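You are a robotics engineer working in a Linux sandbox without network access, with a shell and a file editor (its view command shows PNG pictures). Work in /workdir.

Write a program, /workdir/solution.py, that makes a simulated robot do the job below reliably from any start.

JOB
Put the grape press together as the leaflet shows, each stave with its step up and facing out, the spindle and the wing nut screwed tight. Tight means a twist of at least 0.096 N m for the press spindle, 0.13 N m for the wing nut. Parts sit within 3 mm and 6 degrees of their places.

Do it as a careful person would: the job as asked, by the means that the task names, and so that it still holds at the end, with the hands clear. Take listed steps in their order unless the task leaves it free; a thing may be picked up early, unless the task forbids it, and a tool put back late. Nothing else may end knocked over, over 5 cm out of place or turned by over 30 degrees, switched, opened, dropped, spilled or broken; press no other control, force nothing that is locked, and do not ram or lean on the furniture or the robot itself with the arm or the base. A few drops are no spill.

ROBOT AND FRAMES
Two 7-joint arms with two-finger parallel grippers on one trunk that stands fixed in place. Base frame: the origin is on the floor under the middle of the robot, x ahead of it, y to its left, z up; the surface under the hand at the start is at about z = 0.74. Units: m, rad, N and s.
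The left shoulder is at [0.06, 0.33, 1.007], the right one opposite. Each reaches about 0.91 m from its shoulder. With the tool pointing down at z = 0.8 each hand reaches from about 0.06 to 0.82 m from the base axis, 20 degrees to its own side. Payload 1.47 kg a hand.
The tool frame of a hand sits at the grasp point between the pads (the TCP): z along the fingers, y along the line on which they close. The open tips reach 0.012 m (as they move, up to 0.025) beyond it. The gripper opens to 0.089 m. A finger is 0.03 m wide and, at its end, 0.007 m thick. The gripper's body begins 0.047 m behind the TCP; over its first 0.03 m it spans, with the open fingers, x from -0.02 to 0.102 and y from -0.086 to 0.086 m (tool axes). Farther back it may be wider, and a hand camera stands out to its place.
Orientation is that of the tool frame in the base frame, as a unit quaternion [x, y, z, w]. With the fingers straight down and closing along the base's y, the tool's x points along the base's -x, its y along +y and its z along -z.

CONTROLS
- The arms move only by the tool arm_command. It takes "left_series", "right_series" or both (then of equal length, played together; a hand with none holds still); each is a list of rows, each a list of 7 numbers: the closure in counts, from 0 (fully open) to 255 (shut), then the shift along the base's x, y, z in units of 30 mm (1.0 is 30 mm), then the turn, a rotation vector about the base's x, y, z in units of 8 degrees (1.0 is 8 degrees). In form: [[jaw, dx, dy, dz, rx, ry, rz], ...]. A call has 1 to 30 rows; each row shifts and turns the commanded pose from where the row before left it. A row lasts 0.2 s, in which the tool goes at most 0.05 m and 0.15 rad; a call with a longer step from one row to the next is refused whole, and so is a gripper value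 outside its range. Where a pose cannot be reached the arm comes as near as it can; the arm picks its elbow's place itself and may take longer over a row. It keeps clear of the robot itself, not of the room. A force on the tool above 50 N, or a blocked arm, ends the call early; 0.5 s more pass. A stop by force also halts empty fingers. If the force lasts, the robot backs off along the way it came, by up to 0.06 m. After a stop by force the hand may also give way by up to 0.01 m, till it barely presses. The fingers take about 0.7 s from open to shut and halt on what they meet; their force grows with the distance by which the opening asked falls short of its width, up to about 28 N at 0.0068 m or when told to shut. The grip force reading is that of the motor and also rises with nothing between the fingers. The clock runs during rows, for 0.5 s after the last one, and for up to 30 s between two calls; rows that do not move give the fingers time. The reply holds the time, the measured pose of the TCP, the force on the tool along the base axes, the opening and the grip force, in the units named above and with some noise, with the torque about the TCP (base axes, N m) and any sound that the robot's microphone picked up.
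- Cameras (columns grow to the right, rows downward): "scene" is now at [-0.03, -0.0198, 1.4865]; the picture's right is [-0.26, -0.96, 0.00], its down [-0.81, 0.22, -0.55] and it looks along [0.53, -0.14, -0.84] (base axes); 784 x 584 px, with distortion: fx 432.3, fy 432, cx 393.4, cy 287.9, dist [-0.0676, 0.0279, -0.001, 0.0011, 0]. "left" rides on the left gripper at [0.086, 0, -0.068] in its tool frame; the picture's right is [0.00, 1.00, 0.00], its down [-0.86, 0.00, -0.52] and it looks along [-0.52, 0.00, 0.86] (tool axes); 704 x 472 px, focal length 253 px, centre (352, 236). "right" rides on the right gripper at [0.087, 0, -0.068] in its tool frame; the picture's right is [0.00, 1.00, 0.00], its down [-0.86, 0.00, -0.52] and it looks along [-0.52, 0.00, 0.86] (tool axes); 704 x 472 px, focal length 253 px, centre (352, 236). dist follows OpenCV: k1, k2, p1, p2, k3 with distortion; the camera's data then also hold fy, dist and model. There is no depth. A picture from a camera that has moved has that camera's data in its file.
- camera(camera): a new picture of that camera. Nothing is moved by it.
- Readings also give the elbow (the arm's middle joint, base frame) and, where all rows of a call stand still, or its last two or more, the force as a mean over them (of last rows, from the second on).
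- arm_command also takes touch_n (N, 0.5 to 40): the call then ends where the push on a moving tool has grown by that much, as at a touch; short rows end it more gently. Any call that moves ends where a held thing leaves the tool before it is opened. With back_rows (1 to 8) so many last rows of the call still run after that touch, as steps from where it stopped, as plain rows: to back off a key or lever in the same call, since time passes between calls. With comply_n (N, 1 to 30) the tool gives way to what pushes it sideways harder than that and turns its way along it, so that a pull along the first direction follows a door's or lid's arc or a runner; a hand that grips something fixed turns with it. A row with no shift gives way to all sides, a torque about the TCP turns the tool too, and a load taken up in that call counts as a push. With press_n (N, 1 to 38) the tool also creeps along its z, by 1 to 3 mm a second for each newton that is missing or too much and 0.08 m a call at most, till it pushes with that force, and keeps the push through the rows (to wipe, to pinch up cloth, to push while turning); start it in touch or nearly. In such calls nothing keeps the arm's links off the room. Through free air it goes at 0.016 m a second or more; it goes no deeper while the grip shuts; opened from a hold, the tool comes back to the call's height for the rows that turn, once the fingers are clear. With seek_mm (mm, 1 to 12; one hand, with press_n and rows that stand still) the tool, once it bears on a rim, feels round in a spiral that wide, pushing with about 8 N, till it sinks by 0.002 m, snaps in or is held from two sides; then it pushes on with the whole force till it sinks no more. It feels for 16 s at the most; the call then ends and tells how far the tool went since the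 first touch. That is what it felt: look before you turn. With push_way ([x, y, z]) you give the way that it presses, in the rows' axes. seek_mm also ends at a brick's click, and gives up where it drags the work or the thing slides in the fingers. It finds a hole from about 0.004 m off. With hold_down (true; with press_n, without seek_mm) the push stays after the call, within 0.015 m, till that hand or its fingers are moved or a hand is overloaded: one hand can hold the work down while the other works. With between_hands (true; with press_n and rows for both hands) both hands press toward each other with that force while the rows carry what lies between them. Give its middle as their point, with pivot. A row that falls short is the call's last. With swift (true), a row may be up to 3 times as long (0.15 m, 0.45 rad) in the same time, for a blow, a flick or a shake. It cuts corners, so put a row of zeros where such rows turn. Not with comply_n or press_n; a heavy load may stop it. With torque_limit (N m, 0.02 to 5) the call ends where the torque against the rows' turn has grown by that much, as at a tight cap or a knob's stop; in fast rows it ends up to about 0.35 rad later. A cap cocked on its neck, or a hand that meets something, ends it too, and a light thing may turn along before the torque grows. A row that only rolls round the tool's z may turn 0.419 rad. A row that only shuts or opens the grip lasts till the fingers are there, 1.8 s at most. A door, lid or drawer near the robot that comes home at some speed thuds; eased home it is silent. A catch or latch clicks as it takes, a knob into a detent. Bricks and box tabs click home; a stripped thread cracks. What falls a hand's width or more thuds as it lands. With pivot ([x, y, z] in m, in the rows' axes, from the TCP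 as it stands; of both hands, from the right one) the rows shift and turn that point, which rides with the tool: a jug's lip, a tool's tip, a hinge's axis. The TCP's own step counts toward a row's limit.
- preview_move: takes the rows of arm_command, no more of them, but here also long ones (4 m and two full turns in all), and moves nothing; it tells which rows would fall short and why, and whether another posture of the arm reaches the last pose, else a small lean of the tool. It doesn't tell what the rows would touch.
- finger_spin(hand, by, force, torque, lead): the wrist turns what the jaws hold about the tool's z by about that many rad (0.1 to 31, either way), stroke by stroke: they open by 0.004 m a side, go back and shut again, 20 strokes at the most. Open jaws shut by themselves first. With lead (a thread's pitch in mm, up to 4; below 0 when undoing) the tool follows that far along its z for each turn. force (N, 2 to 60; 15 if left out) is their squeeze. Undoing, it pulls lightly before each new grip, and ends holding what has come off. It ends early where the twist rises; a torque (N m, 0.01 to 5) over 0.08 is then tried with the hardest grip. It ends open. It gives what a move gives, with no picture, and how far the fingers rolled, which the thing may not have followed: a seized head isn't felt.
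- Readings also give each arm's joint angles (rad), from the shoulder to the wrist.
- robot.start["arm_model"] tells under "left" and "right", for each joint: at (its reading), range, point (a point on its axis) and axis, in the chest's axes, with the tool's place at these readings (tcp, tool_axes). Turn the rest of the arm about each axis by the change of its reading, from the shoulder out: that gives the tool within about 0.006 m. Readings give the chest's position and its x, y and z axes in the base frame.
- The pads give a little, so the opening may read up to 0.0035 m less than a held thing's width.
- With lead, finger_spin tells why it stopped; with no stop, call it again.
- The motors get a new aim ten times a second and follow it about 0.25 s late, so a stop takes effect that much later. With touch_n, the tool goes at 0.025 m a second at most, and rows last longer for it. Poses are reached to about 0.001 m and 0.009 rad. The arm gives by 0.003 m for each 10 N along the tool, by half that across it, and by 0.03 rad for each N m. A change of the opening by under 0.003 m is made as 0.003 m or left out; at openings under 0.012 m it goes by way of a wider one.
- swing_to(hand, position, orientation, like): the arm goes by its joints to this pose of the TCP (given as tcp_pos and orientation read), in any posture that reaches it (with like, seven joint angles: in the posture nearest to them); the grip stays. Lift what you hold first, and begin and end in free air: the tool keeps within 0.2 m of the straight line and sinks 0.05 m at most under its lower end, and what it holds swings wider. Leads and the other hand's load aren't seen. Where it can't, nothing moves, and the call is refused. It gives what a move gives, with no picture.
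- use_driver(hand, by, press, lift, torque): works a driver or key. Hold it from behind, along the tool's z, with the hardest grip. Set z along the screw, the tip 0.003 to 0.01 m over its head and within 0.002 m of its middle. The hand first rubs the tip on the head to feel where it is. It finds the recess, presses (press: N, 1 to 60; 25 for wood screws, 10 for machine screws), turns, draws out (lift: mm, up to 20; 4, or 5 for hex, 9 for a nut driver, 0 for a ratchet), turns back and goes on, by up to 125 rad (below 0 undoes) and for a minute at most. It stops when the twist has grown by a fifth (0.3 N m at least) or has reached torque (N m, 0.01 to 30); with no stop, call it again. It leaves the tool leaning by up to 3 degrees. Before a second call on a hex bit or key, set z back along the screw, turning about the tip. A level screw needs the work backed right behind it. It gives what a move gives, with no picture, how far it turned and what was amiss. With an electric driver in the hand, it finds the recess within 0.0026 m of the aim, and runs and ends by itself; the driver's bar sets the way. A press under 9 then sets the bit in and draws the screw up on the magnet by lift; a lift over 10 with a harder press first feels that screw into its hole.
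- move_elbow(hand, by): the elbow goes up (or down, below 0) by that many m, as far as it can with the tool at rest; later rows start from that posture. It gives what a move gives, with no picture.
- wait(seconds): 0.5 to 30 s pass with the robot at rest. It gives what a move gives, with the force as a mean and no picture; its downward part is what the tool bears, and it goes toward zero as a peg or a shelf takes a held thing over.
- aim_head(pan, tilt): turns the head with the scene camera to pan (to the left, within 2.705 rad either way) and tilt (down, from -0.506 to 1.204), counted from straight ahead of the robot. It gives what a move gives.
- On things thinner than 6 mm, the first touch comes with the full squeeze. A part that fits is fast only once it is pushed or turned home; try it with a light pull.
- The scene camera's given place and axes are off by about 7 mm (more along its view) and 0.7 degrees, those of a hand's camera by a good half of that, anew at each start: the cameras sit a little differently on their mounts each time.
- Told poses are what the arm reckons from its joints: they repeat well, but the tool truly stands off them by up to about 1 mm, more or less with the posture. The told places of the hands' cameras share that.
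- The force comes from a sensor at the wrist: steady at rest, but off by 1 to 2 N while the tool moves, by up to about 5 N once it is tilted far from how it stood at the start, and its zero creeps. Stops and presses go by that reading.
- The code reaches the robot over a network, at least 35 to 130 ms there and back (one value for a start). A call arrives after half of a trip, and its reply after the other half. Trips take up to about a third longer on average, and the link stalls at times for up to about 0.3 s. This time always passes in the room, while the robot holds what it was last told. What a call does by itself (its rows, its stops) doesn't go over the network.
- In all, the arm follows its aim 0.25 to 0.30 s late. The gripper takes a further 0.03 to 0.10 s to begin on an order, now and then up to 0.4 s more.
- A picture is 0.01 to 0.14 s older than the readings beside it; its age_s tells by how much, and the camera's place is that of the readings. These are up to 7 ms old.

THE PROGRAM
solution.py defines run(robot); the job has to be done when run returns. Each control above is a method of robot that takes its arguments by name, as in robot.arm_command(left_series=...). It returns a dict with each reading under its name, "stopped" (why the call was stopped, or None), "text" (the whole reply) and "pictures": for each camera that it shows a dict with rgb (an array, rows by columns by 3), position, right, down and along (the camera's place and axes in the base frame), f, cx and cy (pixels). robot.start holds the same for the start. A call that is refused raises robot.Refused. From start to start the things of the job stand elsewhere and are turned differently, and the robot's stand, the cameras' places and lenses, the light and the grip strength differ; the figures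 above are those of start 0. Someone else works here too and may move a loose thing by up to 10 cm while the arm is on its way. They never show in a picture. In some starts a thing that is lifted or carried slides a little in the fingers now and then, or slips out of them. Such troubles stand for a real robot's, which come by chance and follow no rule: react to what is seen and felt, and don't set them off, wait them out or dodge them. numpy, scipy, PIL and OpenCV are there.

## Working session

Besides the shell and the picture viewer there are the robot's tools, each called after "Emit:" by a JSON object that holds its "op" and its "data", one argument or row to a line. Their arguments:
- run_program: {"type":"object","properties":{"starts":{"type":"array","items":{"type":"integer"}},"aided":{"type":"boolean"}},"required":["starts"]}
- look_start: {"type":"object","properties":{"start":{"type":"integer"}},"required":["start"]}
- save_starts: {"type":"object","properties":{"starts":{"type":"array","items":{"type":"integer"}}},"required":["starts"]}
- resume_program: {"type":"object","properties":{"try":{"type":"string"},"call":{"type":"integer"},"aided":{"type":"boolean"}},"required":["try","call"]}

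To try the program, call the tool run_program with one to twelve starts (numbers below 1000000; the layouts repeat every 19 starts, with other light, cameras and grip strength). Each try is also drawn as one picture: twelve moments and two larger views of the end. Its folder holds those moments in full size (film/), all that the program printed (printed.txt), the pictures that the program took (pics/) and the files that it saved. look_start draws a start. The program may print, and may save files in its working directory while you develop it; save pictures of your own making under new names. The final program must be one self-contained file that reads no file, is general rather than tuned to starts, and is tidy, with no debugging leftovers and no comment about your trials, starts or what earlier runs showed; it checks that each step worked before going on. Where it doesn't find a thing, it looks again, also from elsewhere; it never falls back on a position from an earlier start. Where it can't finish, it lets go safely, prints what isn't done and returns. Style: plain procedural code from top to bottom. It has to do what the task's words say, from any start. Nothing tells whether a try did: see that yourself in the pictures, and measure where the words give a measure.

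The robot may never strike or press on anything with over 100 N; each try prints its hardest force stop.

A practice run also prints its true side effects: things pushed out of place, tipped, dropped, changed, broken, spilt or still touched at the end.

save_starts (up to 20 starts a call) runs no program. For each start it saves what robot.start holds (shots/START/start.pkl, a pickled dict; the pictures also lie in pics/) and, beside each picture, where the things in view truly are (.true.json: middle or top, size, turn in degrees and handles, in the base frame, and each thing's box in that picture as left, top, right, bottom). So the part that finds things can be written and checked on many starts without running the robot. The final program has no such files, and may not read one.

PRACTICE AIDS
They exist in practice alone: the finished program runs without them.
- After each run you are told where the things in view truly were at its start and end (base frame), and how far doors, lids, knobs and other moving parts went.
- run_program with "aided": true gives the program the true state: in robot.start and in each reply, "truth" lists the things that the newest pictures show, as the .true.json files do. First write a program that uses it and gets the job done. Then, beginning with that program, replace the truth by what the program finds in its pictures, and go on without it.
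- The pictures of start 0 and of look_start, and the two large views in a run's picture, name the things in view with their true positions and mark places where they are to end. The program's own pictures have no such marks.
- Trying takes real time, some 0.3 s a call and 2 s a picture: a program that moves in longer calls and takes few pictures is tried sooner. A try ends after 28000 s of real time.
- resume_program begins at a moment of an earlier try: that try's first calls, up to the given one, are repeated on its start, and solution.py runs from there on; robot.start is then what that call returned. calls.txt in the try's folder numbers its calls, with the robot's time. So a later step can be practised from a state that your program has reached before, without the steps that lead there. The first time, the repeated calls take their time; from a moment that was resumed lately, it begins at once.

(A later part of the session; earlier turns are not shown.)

Emit:
{"op": "run_program", "data": {
  "starts": [77,78,79,80,81,82,83,84,86,87]
}}

```text
start 77: the program ran to its end; ended at 1234 s after 612 calls; force stops 0; side effects: none; picture: runs/021_start77/film.png
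truly, at the start (base frame, m): press base middle [0.449, -0.14, 0.774], turned -90.0 degrees; drain disc middle [0.326, -0.671, 0.748], turned 149.0 degrees; pocket hoop middle [0.495, -0.39, 0.751], turned -90.0 degrees; oak stave middle [0.499, 0.313, 0.798], turned -96.0 degrees; oak stave middle [0.494, 0.264, 0.798], turned -96.0 degrees; oak stave middle [0.488, 0.214, 0.798], turned -96.0 degrees; oak stave middle [0.482, 0.164, 0.798], turned -96.0 degrees; oak stave middle [0.477, 0.115, 0.798], turned -96.0 degrees; oak stave middle [0.471, 0.065, 0.798], turned -96.0 degrees; oak stave middle [0.559, 0.307, 0.798], turned -96.0 degrees; oak stave middle [0.553, 0.257, 0.798], turned -96.0 degrees; oak stave middle [0.548, 0.207, 0.798], turned -96.0 degrees; oak stave middle [0.542, 0.158, 0.798], turned -96.0 degrees; oak stave middle [0.536, 0.108, 0.798], turned -96.0 degrees; oak stave middle [0.531, 0.058, 0.798], turned -96.0 degrees; top hoop middle [0.334, 0.073, 0.75], turned -86.0 degrees
truly, at the end (base frame, m): press base middle [0.449, -0.14, 0.774], turned -90.0 degrees; pocket hoop middle [0.461, -0.14, 0.791], turned -90.0 degrees; oak stave middle [0.397, -0.177, 0.832], turned -60.0 degrees; oak stave middle [0.461, -0.066, 0.832], turned -180.0 degrees; oak stave middle [0.526, -0.103, 0.832], turned 120.0 degrees; oak stave middle [0.536, -0.14, 0.832], turned 90.0 degrees; oak stave middle [0.498, -0.204, 0.832], turned 30.0 degrees; oak stave middle [0.462, -0.214, 0.832], turned 0.0 degrees; oak stave middle [0.424, -0.076, 0.832], turned -150.0 degrees; oak stave middle [0.397, -0.104, 0.832], turned -120.0 degrees; oak stave middle [0.387, -0.14, 0.832], turned -90.0 degrees; oak stave middle [0.425, -0.204, 0.832], turned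 -30.0 degrees; oak stave middle [0.499, -0.076, 0.832], turned 150.0 degrees; oak stave middle [0.525, -0.177, 0.832], turned 60.0 degrees; top hoop middle [0.46, -0.139, 0.877], turned -145.0 degrees; pressing plate middle [0.462, -0.14, 0.824], turned 53.0 degrees
END calls 612 cpu 65

start 78: the program ran to its end; ended at 1006 s after 536 calls; force stops 0; side effects: none; picture: runs/021_start78/film.png
truly, at the start (base frame, m): press base middle [0.599, -0.14, 0.774], turned -90.0 degrees; drain disc middle [0.44, -0.535, 0.748], turned 143.0 degrees; pocket hoop middle [0.635, -0.397, 0.751], turned -88.0 degrees; oak stave middle [0.654, 0.297, 0.798], turned -91.0 degrees; oak stave middle [0.653, 0.247, 0.798], turned -91.0 degrees; oak stave middle [0.652, 0.197, 0.798], turned -91.0 degrees; oak stave middle [0.651, 0.147, 0.798], turned -91.0 degrees; oak stave middle [0.649, 0.097, 0.798], turned -91.0 degrees; oak stave middle [0.648, 0.047, 0.798], turned -91.0 degrees; oak stave middle [0.714, 0.296, 0.798], turned -91.0 degrees; oak stave middle [0.713, 0.246, 0.798], turned -91.0 degrees; oak stave middle [0.712, 0.196, 0.798], turned -91.0 degrees; oak stave middle [0.71, 0.146, 0.798], turned -91.0 degrees; oak stave middle [0.709, 0.096, 0.798], turned -91.0 degrees; oak stave middle [0.708, 0.046, 0.798], turned -91.0 degrees; top hoop middle [0.5, 0.098, 0.75], turned -99.0 degrees
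truly, at the end (base frame, m): press base middle [0.599, -0.14, 0.774], turned -90.0 degrees; drain disc middle [0.612, -0.139, 0.788], turned -143.0 degrees; pocket hoop middle [0.611, -0.14, 0.791], turned -90.0 degrees; oak stave middle [0.649, -0.076, 0.832], turned 150.0 degrees; oak stave middle [0.676, -0.103, 0.832], turned 120.0 degrees; oak stave middle [0.686, -0.14, 0.832], turned 90.0 degrees; oak stave middle [0.648, -0.204, 0.832], turned 30.0 degrees; oak stave middle [0.676, -0.177, 0.832], turned 60.0 degrees; oak stave middle [0.611, -0.214, 0.832], turned 0.0 degrees; oak stave middle [0.548, -0.102, 0.832], turned -120.0 degrees; oak stave middle [0.537, -0.14, 0.832], turned -90.0 degrees; oak stave middle [0.547, -0.176, 0.832], turned -60.0 degrees; oak stave middle [0.612, -0.066, 0.832], turned -180.0 degrees; oak stave middle [0.574, -0.204, 0.832], turned -30.0 degrees; oak stave middle [0.708, 0.046, 0.798], turned -91.0 degrees; top hoop middle [0.5, 0.098, 0.75], turned -99.0 degrees
TROUBLE c534 no stave can be brought to its pocket
TROUBLE c534 no stave can be brought to its pocket
TROUBLE c534 no stave can be brought to its pocket
TROUBLE c534 no stave can be brought to its pocket
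TROUBLE c534 no stave can be brought to its pocket
Not done, because no stave can be brought to its pocket: the front staves, the top hoop, the spindle, the pressing plate, the first block, the second block, the wing nut.
END calls 536 cpu 58

start 79: the program ran to its end; ended at 1224 s after 623 calls; force stops 0; side effects: none; picture: runs/021_start79/film.png
truly, at the start (base frame, m): press base middle [0.48, -0.041, 0.774], turned -87.0 degrees; drain disc middle [0.382, -0.509, 0.748], turned 96.0 degrees; pocket hoop middle [0.536, -0.288, 0.751], turned -91.0 degrees; oak stave middle [0.535, 0.355, 0.798], turned -67.0 degrees; oak stave middle [0.555, 0.309, 0.798], turned -67.0 degrees; oak stave middle [0.574, 0.263, 0.798], turned -67.0 degrees; oak stave middle [0.594, 0.217, 0.798], turned -67.0 degrees; oak stave middle [0.614, 0.171, 0.798], turned -67.0 degrees; oak stave middle [0.634, 0.125, 0.798], turned -67.0 degrees; oak stave middle [0.59, 0.378, 0.798], turned -67.0 degrees; oak stave middle [0.61, 0.333, 0.798], turned -67.0 degrees; oak stave middle [0.629, 0.287, 0.798], turned -67.0 degrees; oak stave middle [0.649, 0.241, 0.798], turned -67.0 degrees; oak stave middle [0.669, 0.195, 0.798], turned -67.0 degrees; oak stave middle [0.689, 0.149, 0.798], turned -67.0 degrees; top hoop middle [0.393, 0.192, 0.75], turned -89.0 degrees
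truly, at the end (base frame, m): press base middle [0.48, -0.041, 0.774], turned -87.0 degrees; pocket hoop middle [0.492, -0.04, 0.791], turned -87.0 degrees; oak stave middle [0.496, -0.113, 0.832], turned 3.0 degrees; oak stave middle [0.533, -0.102, 0.832], turned 33.0 degrees; oak stave middle [0.559, -0.073, 0.832], turned 63.0 degrees; oak stave middle [0.566, -0.036, 0.832], turned 93.0 degrees; oak stave middle [0.554, 0.001, 0.832], turned 123.0 degrees; oak stave middle [0.429, -0.079, 0.832], turned -57.0 degrees; oak stave middle [0.526, 0.026, 0.832], turned 153.0 degrees; oak stave middle [0.488, 0.034, 0.832], turned -177.0 degrees; oak stave middle [0.459, -0.105, 0.832], turned -27.0 degrees; oak stave middle [0.418, -0.043, 0.832], turned -87.0 degrees; oak stave middle [0.426, -0.005, 0.832], turned -118.0 degrees; oak stave middle [0.452, 0.022, 0.832], turned -147.0 degrees; top hoop middle [0.493, -0.039, 0.877], turned -145.0 degrees; pressing plate middle [0.492, -0.04, 0.824], turned -8.0 degrees
END calls 623 cpu 84

start 80: the program ran to its end; ended at 1242 s after 652 calls; force stops 0; side effects: none; picture: runs/021_start80/film.png
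truly, at the start (base frame, m): press base middle [0.449, -0.14, 0.774], turned -90.0 degrees; drain disc middle [0.313, -0.522, 0.748], turned 11.0 degrees; pocket hoop middle [0.493, -0.39, 0.751], turned -91.0 degrees; oak stave middle [0.54, 0.29, 0.798], turned -82.0 degrees; oak stave middle [0.547, 0.24, 0.798], turned -82.0 degrees; oak stave middle [0.554, 0.191, 0.798], turned -82.0 degrees; oak stave middle [0.561, 0.141, 0.798], turned -82.0 degrees; oak stave middle [0.569, 0.092, 0.798], turned -82.0 degrees; oak stave middle [0.576, 0.042, 0.798], turned -82.0 degrees; oak stave middle [0.599, 0.298, 0.798], turned -82.0 degrees; oak stave middle [0.606, 0.249, 0.798], turned -82.0 degrees; oak stave middle [0.613, 0.199, 0.798], turned -82.0 degrees; oak stave middle [0.621, 0.15, 0.798], turned -82.0 degrees; oak stave middle [0.628, 0.1, 0.798], turned -82.0 degrees; oak stave middle [0.635, 0.051, 0.798], turned -82.0 degrees; top hoop middle [0.352, 0.106, 0.75], turned -76.0 degrees
truly, at the end (base frame, m): press base middle [0.449, -0.14, 0.774], turned -90.0 degrees; drain disc middle [0.461, -0.139, 0.788], turned 111.0 degrees; pocket hoop middle [0.462, -0.141, 0.791], turned -90.0 degrees; oak stave middle [0.54, 0.29, 0.798], turned -82.0 degrees; oak stave middle [0.536, -0.141, 0.832], turned 90.0 degrees; oak stave middle [0.554, 0.191, 0.798], turned -82.0 degrees; oak stave middle [0.526, -0.177, 0.832], turned 60.0 degrees; oak stave middle [0.498, -0.205, 0.832], turned 30.0 degrees; oak stave middle [0.462, -0.214, 0.832], turned 0.0 degrees; oak stave middle [0.599, 0.298, 0.798], turned -82.0 degrees; oak stave middle [0.606, 0.249, 0.798], turned -82.0 degrees; oak stave middle [0.613, 0.199, 0.798], turned -82.0 degrees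; oak stave middle [0.621, 0.15, 0.798], turned -82.0 degrees; oak stave middle [0.628, 0.1, 0.798], turned -82.0 degrees; oak stave middle [0.526, -0.104, 0.832], turned 119.0 degrees; top hoop middle [0.352, 0.106, 0.75], turned -76.0 degrees
TROUBLE c329 the stave doesn't go in
TROUBLE c407 the stave doesn't go in
TROUBLE c485 the stave doesn't go in
TROUBLE c563 the stave doesn't go in
TROUBLE c641 the stave doesn't go in
Not done, because the stave doesn't go in: the back staves, the front staves, the top hoop, the spindle, the pressing plate, the first block, the second block, the wing nut.
END calls 652 cpu 51

start 81: the program ran to its end; ended at 840 s after 442 calls; force stops 0; side effects: none; picture: runs/021_start81/film.png
truly, at the start (base frame, m): press base middle [0.449, -0.14, 0.774], turned -90.0 degrees; drain disc middle [0.335, -0.63, 0.748], turned -147.0 degrees; pocket hoop middle [0.495, -0.39, 0.751], turned -90.0 degrees; oak stave middle [0.532, 0.268, 0.798], turned -92.0 degrees; oak stave middle [0.53, 0.218, 0.798], turned -92.0 degrees; oak stave middle [0.528, 0.168, 0.798], turned -92.0 degrees; oak stave middle [0.526, 0.118, 0.798], turned -92.0 degrees; oak stave middle [0.524, 0.068, 0.798], turned -92.0 degrees; oak stave middle [0.521, 0.018, 0.798], turned -92.0 degrees; oak stave middle [0.592, 0.266, 0.798], turned -92.0 degrees; oak stave middle [0.59, 0.216, 0.798], turned -92.0 degrees; oak stave middle [0.588, 0.166, 0.798], turned -92.0 degrees; oak stave middle [0.586, 0.116, 0.798], turned -92.0 degrees; oak stave middle [0.584, 0.066, 0.798], turned -92.0 degrees; oak stave middle [0.581, 0.016, 0.798], turned -92.0 degrees; top hoop middle [0.324, 0.099, 0.75], turned 169.0 degrees
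truly, at the end (base frame, m): press base middle [0.449, -0.14, 0.774], turned -90.0 degrees; drain disc middle [0.462, -0.139, 0.788], turned -38.0 degrees; pocket hoop middle [0.462, -0.14, 0.791], turned -90.0 degrees; oak stave middle [0.398, -0.177, 0.832], turned -60.0 degrees; oak stave middle [0.462, -0.066, 0.832], turned 180.0 degrees; oak stave middle [0.5, -0.077, 0.832], turned 150.0 degrees; oak stave middle [0.536, -0.141, 0.832], turned 90.0 degrees; oak stave middle [0.498, -0.204, 0.832], turned 30.0 degrees; oak stave middle [0.461, -0.214, 0.832], turned 0.0 degrees; oak stave middle [0.426, -0.075, 0.832], turned -150.0 degrees; oak stave middle [0.398, -0.102, 0.832], turned -120.0 degrees; oak stave middle [0.388, -0.14, 0.832], turned -90.0 degrees; oak stave middle [0.424, -0.204, 0.832], turned -30.0 degrees; oak stave middle [0.526, -0.104, 0.832], turned 120.0 degrees; oak stave middle [0.526, -0.178, 0.832], turned 60.0 degrees; top hoop middle [0.462, -0.14, 0.877], turned 115.0 degrees
TROUBLE c399 the thread of the spindle didn't catch
TROUBLE c400 the spindle slipped out of the fingers [462.6 -140.8 1013.9|-15.1 t0.1]
TROUBLE c407 the spindle isn't between the fingers
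TROUBLE c417 the spindle isn't between the fingers
TROUBLE c427 the spindle isn't between the fingers
TROUBLE c437 the spindle isn't between the fingers
Not done, because the spindle isn't between the fingers: the spindle, the pressing plate, the first block, the second block, the wing nut.
END calls 442 cpu 57

start 82: the program ran to its end; ended at 784 s after 431 calls; force stops 0; side effects: none; picture: runs/021_start82/film.png
truly, at the start (base frame, m): press base middle [0.549, -0.04, 0.774], turned -90.0 degrees; drain disc middle [0.387, -0.46, 0.748], turned -117.0 degrees; pocket hoop middle [0.592, -0.313, 0.751], turned -90.0 degrees; oak stave middle [0.584, 0.38, 0.798], turned -89.0 degrees; oak stave middle [0.584, 0.33, 0.798], turned -89.0 degrees; oak stave middle [0.585, 0.28, 0.798], turned -89.0 degrees; oak stave middle [0.586, 0.23, 0.798], turned -89.0 degrees; oak stave middle [0.586, 0.18, 0.798], turned -89.0 degrees; oak stave middle [0.587, 0.13, 0.798], turned -89.0 degrees; oak stave middle [0.644, 0.38, 0.798], turned -89.0 degrees; oak stave middle [0.644, 0.33, 0.798], turned -89.0 degrees; oak stave middle [0.645, 0.28, 0.798], turned -89.0 degrees; oak stave middle [0.646, 0.23, 0.798], turned -89.0 degrees; oak stave middle [0.646, 0.18, 0.798], turned -89.0 degrees; oak stave middle [0.647, 0.13, 0.798], turned -89.0 degrees; top hoop middle [0.447, 0.2, 0.75], turned -90.0 degrees
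truly, at the end (base frame, m): press base middle [0.549, -0.04, 0.774], turned -90.0 degrees; drain disc middle [0.562, -0.039, 0.788], turned -38.0 degrees; pocket hoop middle [0.561, -0.04, 0.791], turned -90.0 degrees; oak stave middle [0.598, 0.025, 0.832], turned 150.0 degrees; oak stave middle [0.625, -0.002, 0.832], turned 120.0 degrees; oak stave middle [0.635, -0.039, 0.832], turned 90.0 degrees; oak stave middle [0.598, -0.103, 0.832], turned 30.0 degrees; oak stave middle [0.561, -0.113, 0.833], turned 0.0 degrees; oak stave middle [0.625, -0.076, 0.833], turned 60.0 degrees; oak stave middle [0.524, 0.025, 0.832], turned -150.0 degrees; oak stave middle [0.497, -0.003, 0.832], turned -120.0 degrees; oak stave middle [0.487, -0.039, 0.832], turned -90.0 degrees; oak stave middle [0.524, -0.103, 0.832], turned -30.0 degrees; oak stave middle [0.561, 0.035, 0.832], turned 180.0 degrees; oak stave middle [0.497, -0.076, 0.832], turned -60.0 degrees; top hoop middle [0.561, -0.037, 0.877], turned -122.0 degrees
TROUBLE c388 the thread of the spindle didn't catch
TROUBLE c389 the spindle slipped out of the fingers [562.7 -39.2 1021.6|-14.9 t0.1]
TROUBLE c396 the spindle isn't between the fingers
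TROUBLE c406 the spindle isn't between the fingers
TROUBLE c416 the spindle isn't between the fingers
TROUBLE c426 the spindle isn't between the fingers
Not done, because the spindle isn't between the fingers: the spindle, the pressing plate, the first block, the second block, the wing nut.
END calls 431 cpu 57

start 83: the program ran to its end; ended at 1891 s after 993 calls; force stops 0; side effects: none; picture: runs/021_start83/film.png
truly, at the start (base frame, m): press base middle [0.549, -0.09, 0.774], turned -90.0 degrees; drain disc middle [0.41, -0.57, 0.748], turned 0.0 degrees; pocket hoop middle [0.595, -0.324, 0.751], turned -90.0 degrees; oak stave middle [0.685, 0.35, 0.798], turned -100.0 degrees; oak stave middle [0.676, 0.3, 0.798], turned -100.0 degrees; oak stave middle [0.667, 0.251, 0.798], turned -100.0 degrees; oak stave middle [0.658, 0.202, 0.798], turned -100.0 degrees; oak stave middle [0.649, 0.153, 0.798], turned -100.0 degrees; oak stave middle [0.64, 0.104, 0.798], turned -100.0 degrees; oak stave middle [0.744, 0.339, 0.798], turned -100.0 degrees; oak stave middle [0.735, 0.29, 0.798], turned -100.0 degrees; oak stave middle [0.726, 0.24, 0.798], turned -100.0 degrees; oak stave middle [0.717, 0.191, 0.798], turned -100.0 degrees; oak stave middle [0.708, 0.142, 0.798], turned -100.0 degrees; oak stave middle [0.699, 0.093, 0.798], turned -100.0 degrees; top hoop middle [0.509, 0.133, 0.75], turned 174.0 degrees
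truly, at the end (base frame, m): press base middle [0.549, -0.09, 0.774], turned -90.0 degrees; pocket hoop middle [0.562, -0.089, 0.791], turned -90.0 degrees; oak stave middle [0.525, -0.153, 0.832], turned -30.0 degrees; oak stave middle [0.626, -0.054, 0.832], turned 120.0 degrees; oak stave middle [0.626, -0.127, 0.832], turned 60.0 degrees; oak stave middle [0.599, -0.154, 0.832], turned 30.0 degrees; oak stave middle [0.562, -0.164, 0.832], turned 0.0 degrees; oak stave middle [0.526, -0.025, 0.832], turned -151.0 degrees; oak stave middle [0.499, -0.052, 0.832], turned -120.0 degrees; oak stave middle [0.489, -0.089, 0.832], turned -90.0 degrees; oak stave middle [0.498, -0.126, 0.832], turned -60.0 degrees; oak stave middle [0.563, -0.016, 0.832], turned 180.0 degrees; oak stave middle [0.6, -0.026, 0.832], turned 149.0 degrees; top hoop middle [0.561, -0.09, 0.877], turned 144.0 degrees; pressing plate middle [0.562, -0.089, 0.824], turned -17.0 degrees; spacer block middle [0.563, -0.09, 0.866], turned -101.0 degrees
TROUBLE c399 the stave doesn't go in
TROUBLE c480 the stave doesn't go in
TROUBLE c885 the thread of the wing nut didn't catch
TROUBLE c886 the wing nut slipped out of the fingers [562.6 -89.8 989.1|-23.5 t0.5]
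TROUBLE c916 the wing nut wasn't found
TROUBLE c941 the wing nut wasn't found
TROUBLE c966 the wing nut wasn't found
TROUBLE c991 the wing nut wasn't found
Not done, because the wing nut wasn't found: the wing nut.
END calls 993 cpu 163

start 84: the program ran to its end; ended at 1240 s after 625 calls; force stops 0; side effects: none; picture: runs/021_start84/film.png
truly, at the start (base frame, m): press base middle [0.499, -0.04, 0.774], turned -90.0 degrees; drain disc middle [0.365, -0.503, 0.748], turned -17.0 degrees; pocket hoop middle [0.533, -0.273, 0.751], turned -88.0 degrees; oak stave middle [0.626, 0.402, 0.798], turned -101.0 degrees; oak stave middle [0.617, 0.353, 0.798], turned -101.0 degrees; oak stave middle [0.607, 0.304, 0.798], turned -101.0 degrees; oak stave middle [0.598, 0.254, 0.798], turned -101.0 degrees; oak stave middle [0.589, 0.205, 0.798], turned -101.0 degrees; oak stave middle [0.58, 0.156, 0.798], turned -101.0 degrees; oak stave middle [0.685, 0.391, 0.798], turned -101.0 degrees; oak stave middle [0.676, 0.342, 0.798], turned -101.0 degrees; oak stave middle [0.666, 0.292, 0.798], turned -101.0 degrees; oak stave middle [0.657, 0.243, 0.798], turned -101.0 degrees; oak stave middle [0.648, 0.194, 0.798], turned -101.0 degrees; oak stave middle [0.639, 0.145, 0.798], turned -101.0 degrees; top hoop middle [0.348, 0.214, 0.75], turned 57.0 degrees
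truly, at the end (base frame, m): press base middle [0.499, -0.04, 0.774], turned -90.0 degrees; pocket hoop middle [0.512, -0.04, 0.791], turned -90.0 degrees; oak stave middle [0.447, -0.076, 0.832], turned -60.0 degrees; oak stave middle [0.549, 0.024, 0.832], turned 150.0 degrees; oak stave middle [0.585, -0.04, 0.832], turned 90.0 degrees; oak stave middle [0.575, -0.077, 0.832], turned 60.0 degrees; oak stave middle [0.548, -0.104, 0.832], turned 29.0 degrees; oak stave middle [0.511, -0.113, 0.832], turned 0.0 degrees; oak stave middle [0.475, 0.024, 0.832], turned -151.0 degrees; oak stave middle [0.447, -0.002, 0.832], turned -120.0 degrees; oak stave middle [0.437, -0.039, 0.832], turned -90.0 degrees; oak stave middle [0.474, -0.104, 0.832], turned -30.0 degrees; oak stave middle [0.512, 0.034, 0.832], turned 180.0 degrees; oak stave middle [0.576, -0.003, 0.832], turned 120.0 degrees; top hoop middle [0.511, -0.038, 0.877], turned -4.0 degrees; pressing plate middle [0.511, -0.04, 0.824], turned -32.0 degrees
END calls 625 cpu 86

start 86: the program ran to its end; ended at 859 s after 467 calls; force stops 0; side effects: none; picture: runs/021_start86/film.png
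truly, at the start (base frame, m): press base middle [0.549, -0.04, 0.774], turned -90.0 degrees; drain disc middle [0.392, -0.526, 0.748], turned 88.0 degrees; pocket hoop middle [0.587, -0.312, 0.751], turned 89.0 degrees; oak stave middle [0.568, 0.429, 0.798], turned -85.0 degrees; oak stave middle [0.572, 0.379, 0.798], turned -85.0 degrees; oak stave middle [0.576, 0.329, 0.798], turned -85.0 degrees; oak stave middle [0.581, 0.279, 0.798], turned -85.0 degrees; oak stave middle [0.585, 0.229, 0.798], turned -85.0 degrees; oak stave middle [0.589, 0.18, 0.798], turned -85.0 degrees; oak stave middle [0.627, 0.434, 0.798], turned -85.0 degrees; oak stave middle [0.632, 0.384, 0.798], turned -85.0 degrees; oak stave middle [0.636, 0.334, 0.798], turned -85.0 degrees; oak stave middle [0.64, 0.284, 0.798], turned -85.0 degrees; oak stave middle [0.645, 0.235, 0.798], turned -85.0 degrees; oak stave middle [0.649, 0.185, 0.798], turned -85.0 degrees; top hoop middle [0.428, 0.234, 0.75], turned -11.0 degrees
truly, at the end (base frame, m): press base middle [0.549, -0.04, 0.774], turned -90.0 degrees; drain disc middle [0.562, -0.039, 0.788], turned 173.0 degrees; pocket hoop middle [0.562, -0.039, 0.791], turned 90.0 degrees; oak stave middle [0.599, 0.025, 0.832], turned 150.0 degrees; oak stave middle [0.626, -0.002, 0.832], turned 120.0 degrees; oak stave middle [0.636, -0.039, 0.832], turned 90.0 degrees; oak stave middle [0.599, -0.103, 0.832], turned 30.0 degrees; oak stave middle [0.562, -0.113, 0.832], turned 0.0 degrees; oak stave middle [0.626, -0.076, 0.832], turned 60.0 degrees; oak stave middle [0.525, 0.025, 0.832], turned -150.0 degrees; oak stave middle [0.498, -0.002, 0.832], turned -120.0 degrees; oak stave middle [0.488, -0.039, 0.832], turned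 -90.0 degrees; oak stave middle [0.525, -0.103, 0.832], turned -30.0 degrees; oak stave middle [0.561, 0.035, 0.832], turned -180.0 degrees; oak stave middle [0.498, -0.076, 0.832], turned -60.0 degrees; top hoop middle [0.562, -0.038, 0.877], turned -58.0 degrees
TROUBLE c424 the thread of the spindle didn't catch
TROUBLE c425 the spindle slipped out of the fingers [562.2 -38.9 1018.2|-15.4 t0.5]
TROUBLE c432 the spindle isn't between the fingers
TROUBLE c442 the spindle isn't between the fingers
TROUBLE c452 the spindle isn't between the fingers
TROUBLE c462 the spindle isn't between the fingers
Not done, because the spindle isn't between the fingers: the spindle, the pressing plate, the first block, the second block, the wing nut.
END calls 467 cpu 59

start 87: the program ran to its end; ended at 704 s after 397 calls; force stops 0; side effects: none; picture: runs/021_start87/film.png
truly, at the start (base frame, m): press base middle [0.499, -0.04, 0.774], turned -90.0 degrees; drain disc middle [0.349, -0.401, 0.748], turned 85.0 degrees; pocket hoop middle [0.535, -0.297, 0.751], turned -93.0 degrees; oak stave middle [0.6, 0.413, 0.798], turned -103.0 degrees; oak stave middle [0.588, 0.364, 0.798], turned -103.0 degrees; oak stave middle [0.577, 0.315, 0.798], turned -103.0 degrees; oak stave middle [0.565, 0.267, 0.798], turned -103.0 degrees; oak stave middle [0.554, 0.218, 0.798], turned -103.0 degrees; oak stave middle [0.542, 0.169, 0.798], turned -103.0 degrees; oak stave middle [0.658, 0.399, 0.798], turned -103.0 degrees; oak stave middle [0.647, 0.35, 0.798], turned -103.0 degrees; oak stave middle [0.635, 0.302, 0.798], turned -103.0 degrees; oak stave middle [0.624, 0.253, 0.798], turned -103.0 degrees; oak stave middle [0.612, 0.204, 0.798],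 turned -103.0 degrees; oak stave middle [0.601, 0.156, 0.798], turned -103.0 degrees; top hoop middle [0.392, 0.186, 0.75], turned 3.0 degrees
truly, at the end (base frame, m): press base middle [0.499, -0.04, 0.774], turned -90.0 degrees; drain disc middle [0.364, -0.466, 0.748], turned 94.0 degrees; pocket hoop middle [0.535, -0.297, 0.751], turned -93.0 degrees; oak stave middle [0.6, 0.413, 0.798], turned -103.0 degrees; oak stave middle [0.588, 0.364, 0.798], turned -103.0 degrees; oak stave middle [0.577, 0.315, 0.798], turned -103.0 degrees; oak stave middle [0.565, 0.267, 0.798], turned -103.0 degrees; oak stave middle [0.554, 0.218, 0.798], turned -103.0 degrees; oak stave middle [0.542, 0.169, 0.798], turned -103.0 degrees; oak stave middle [0.658, 0.399, 0.798], turned -103.0 degrees; oak stave middle [0.647, 0.35, 0.798], turned -103.0 degrees; oak stave middle [0.635, 0.302, 0.798], turned -103.0 degrees; oak stave middle [0.624, 0.253, 0.798], turned -103.0 degrees; oak stave middle [0.612, 0.204, 0.798], turned -103.0 degrees; oak stave middle [0.601, 0.156, 0.798], turned -103.0 degrees; top hoop middle [0.392, 0.186, 0.75], turned 3.0 degrees
TROUBLE c75 the drain disc isn't between the fingers
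TROUBLE c152 the drain disc doesn't go in
TROUBLE c230 the drain disc doesn't go in
TROUBLE c308 the drain disc doesn't go in
TROUBLE c386 the drain disc doesn't go in
Not done, because the drain disc doesn't go in: the drain disc, the pocket hoop, the back staves, the front staves, the top hoop, the spindle, the pressing plate, the first block, the second block, the wing nut.
END calls 397 cpu 44
```

```bash
cd /workdir && for s in 81 83; do grep -B5 -A2 "didn't catch" runs/021_start$s/log.txt | cut -c1-150; done; grep -h -A1 "screw_down/rise" runs/021_start{77,79,84}/log.txt | grep rise | cut -c1-150; echo; sed -n '/c80 /,/c98/p' runs/021_start87/log.txt | grep -v -E "travel|set_jaws|grasp" | cut -c1-150; sed -n '/STEP 08/,/c275/p' runs/021_start80/log.txt | grep -E "FIT|TOUCH" | cut -c1-125 | head -8
```

```text
 c396 766 r screw_in_spindle/set_in [462.8 -139.9 942.3|165.1 t0.4] F[-1.9, 0.7, -2.3] T[0.02, -0.07, 0.0] w16.0 ['stopped in row 10 (right hand): TOU
 c397 767 r screw_in_spindle/set_in [462.8 -139.8 942.3|165.1 t0.3] F[-3.0, -0.7, 3.5] T[0.01, 0.01, -0.01] w16.0 
  SET spindle right calls 3 off [-0.2  0.5  1.3] learnt [ 0.  -0.7 -0. ]
 c398 772 r stroke/turn [461.6 -139.6 941.1|-14.9 t0.3] F[-5.8, -1.2, 5.6] T[0.0, -0.02, 0.0] w16.0 
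 c399 774 r screw_down/rise [461.6 -139.6 941.1|-14.9 t0.2] F[-3.3, 0.4, -1.8] T[0.04, -0.1, 0.0] w16.0 
TROUBLE c399 the thread of the spindle didn't catch
 c400 775 r free_hand/travel [462.6 -140.8 1013.9|-15.1 t0.1] F[-0.6, -0.1, -0.4] T[0.0, -0.1, -0.01] w0.0 ['stopped in row 4 (right hand): the held t
TROUBLE c400 the spindle slipped out of the fingers [462.6 -140.8 1013.9|-15.1 t0.1]
 c882 1680 r screw_on_nut/set_in [562.5 -89.7 952.5|156.3 t0.6] F[-0.7, -2.2, 1.2] T[0.16, 0.12, 0.01] w27.5 ['stopped in row 18 (right hand): TOUCH']
 c883 1681 r screw_on_nut/set_in [562.4 -89.8 952.5|156.3 t0.6] F[-0.1, -1.5, 4.1] T[0.13, 0.13, 0.0] w27.5 
  SET wing nut right calls 3 off [-0.1 -0.4 -0. ] learnt [-0.  0.  0.]
 c884 1686 r stroke/turn [562.2 -90.0 951.4|-23.7 t0.4] F[-0.9, -3.2, 6.3] T[0.09, 0.17, 0.02] w27.5 
 c885 1688 r screw_down/rise [562.0 -90.0 951.4|-23.5 t0.5] F[1.3, -1.5, -2.7] T[0.15, 0.07, -0.01] w27.5 
TROUBLE c885 the thread of the wing nut didn't catch
 c886 1689 r free_hand/travel [562.6 -89.8 989.1|-23.5 t0.5] F[0.8, -1.2, 1.6] T[0.18, 0.13, 0.01] w0.0 ['stopped in row 4 (right hand): the held thin
TROUBLE c886 the wing nut slipped out of the fingers [562.6 -89.8 989.1|-23.5 t0.5]
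 c422 819 r screw_down/rise [462.7 -140.1 940.7|-14.9 t0.4] F[1.7, 0.4, -2.5] T[-0.03, -0.01, -0.01] w15.6 ['stopped in row 7 (right hand): TOUCH']
 c552 1099 r screw_down/rise [462.3 -140.2 951.7|-8.3 t0.4] F[4.0, 0.4, -2.5] T[-0.12, -0.04, 0.03] w27.6 ['stopped in row 4 (right hand): TOUCH']
 c418 800 r screw_down/rise [492.4 -40.2 941.4|-12.4 t0.3] F[0.7, -0.1, -4.1] T[0.05, 0.07, -0.02] w15.6 ['stopped in row 5 (right hand): TOUCH']
 c564 1098 r screw_down/rise [492.2 -40.1 952.2|-19.9 t0.5] F[2.2, 0.3, -2.5] T[0.0, 0.08, -0.01] w27.5 ['stopped in row 7 (right hand): TOUCH']
 c412 804 r screw_down/rise [512.8 -40.3 941.1|-15.2 t0.3] F[1.4, 0.3, -2.2] T[0.01, -0.02, -0.01] w15.6 ['stopped in row 5 (right hand): TOUCH']
 c566 1110 r screw_down/rise [513.2 -40.8 952.2|-23.0 t0.3] F[1.5, 0.8, -1.0] T[0.04, 0.0, -0.04] w27.7 ['stopped in row 6 (right hand): TOUCH']

   FIT v82 sight/refit drain disc [350.8 -408.0 740.1|0.2 t0.0] q0.24 moved [-0.6 -0.5 -0.2|-3.3 t0.0]
   FIT v82 scan/refit drain disc [362.7 -463.6 740.2|-3.8 t0.0] q0.71 moved [0.3 0.9 -0.1|-3.8 t0.0]
   FIT v87 sight/refit drain disc [362.5 -465.1 740.3|-3.8 t0.0] q0.73 moved [0.9 0.5 0.0|-0.0 t0.0]
  HELD drain disc [-3.8  0.2  1.6] tilt 1.1
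   FIT v96 bring/see_press press [509.9 -40.4 740.3|11.3 t0.0] q0.50 moved [-0.1 -0.1 0.1|0.0 t0.0]
 c97 171 r put_on/set_in [505.7 -39.9 835.1|176.4 t1.4] F[0.3, 0.4, -1.0] T[-0.06, 0.03, 0.0] w40.7 
 c98 174 r put_on/set_in [506.0 -39.9 825.9|176.4 t1.4] F[0.2, 0.1, 0.4] T[-0.02, -0.03, 0.01] w40.7 ['stopped in row 14 (right hand): TOUCH']
   FIT v264 sight/refit stave rack [588.2 168.1 740.2|-171.7 t0.0] q0.89 moved [0.4 0.5 -0.4|-0.1 t0.0]
   FIT v264 stave_from_rack/refit stave [554.9 188.8 745.7|-171.5 t0.0] q0.88 moved [0.0 -0.3 0.1|0.2 t0.0]
   FIT v273 stand_stave/see_press press [462.0 -141.7 740.2|-0.5 t0.0] q0.74 moved [-0.3 -0.3 -0.4|-0.3 t0.0]
 c275 534 l stand_stave/set_in [500.9 -79.7 891.8|-30.9 t0.0] F[0.2, -0.4, 0.6] T[0.02, -0.01, 0.01] w12.1 ['stopped in row 1
   FIT v342 sight/refit stave rack [588.6 167.7 740.1|-171.7 t0.0] q0.85 moved [-0.3 0.4 -0.5|0.0 t0.0]
   FIT v342 stave_from_rack/refit stave [555.9 189.2 745.7|-170.2 t0.0] q0.88 moved [-0.6 -0.0 0.2|1.4 t0.0]
   FIT v351 stand_stave/see_press press [462.0 -141.8 740.3|-0.7 t0.0] q0.77 moved [-0.0 -0.1 -0.3|-0.2 t0.0]
 c353 681 l stand_stave/set_in [500.8 -80.2 891.5|-30.6 t0.2] F[0.4, -0.4, 0.3] T[0.04, 0.01, 0.0] w12.1 ['stopped in row 15 
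```

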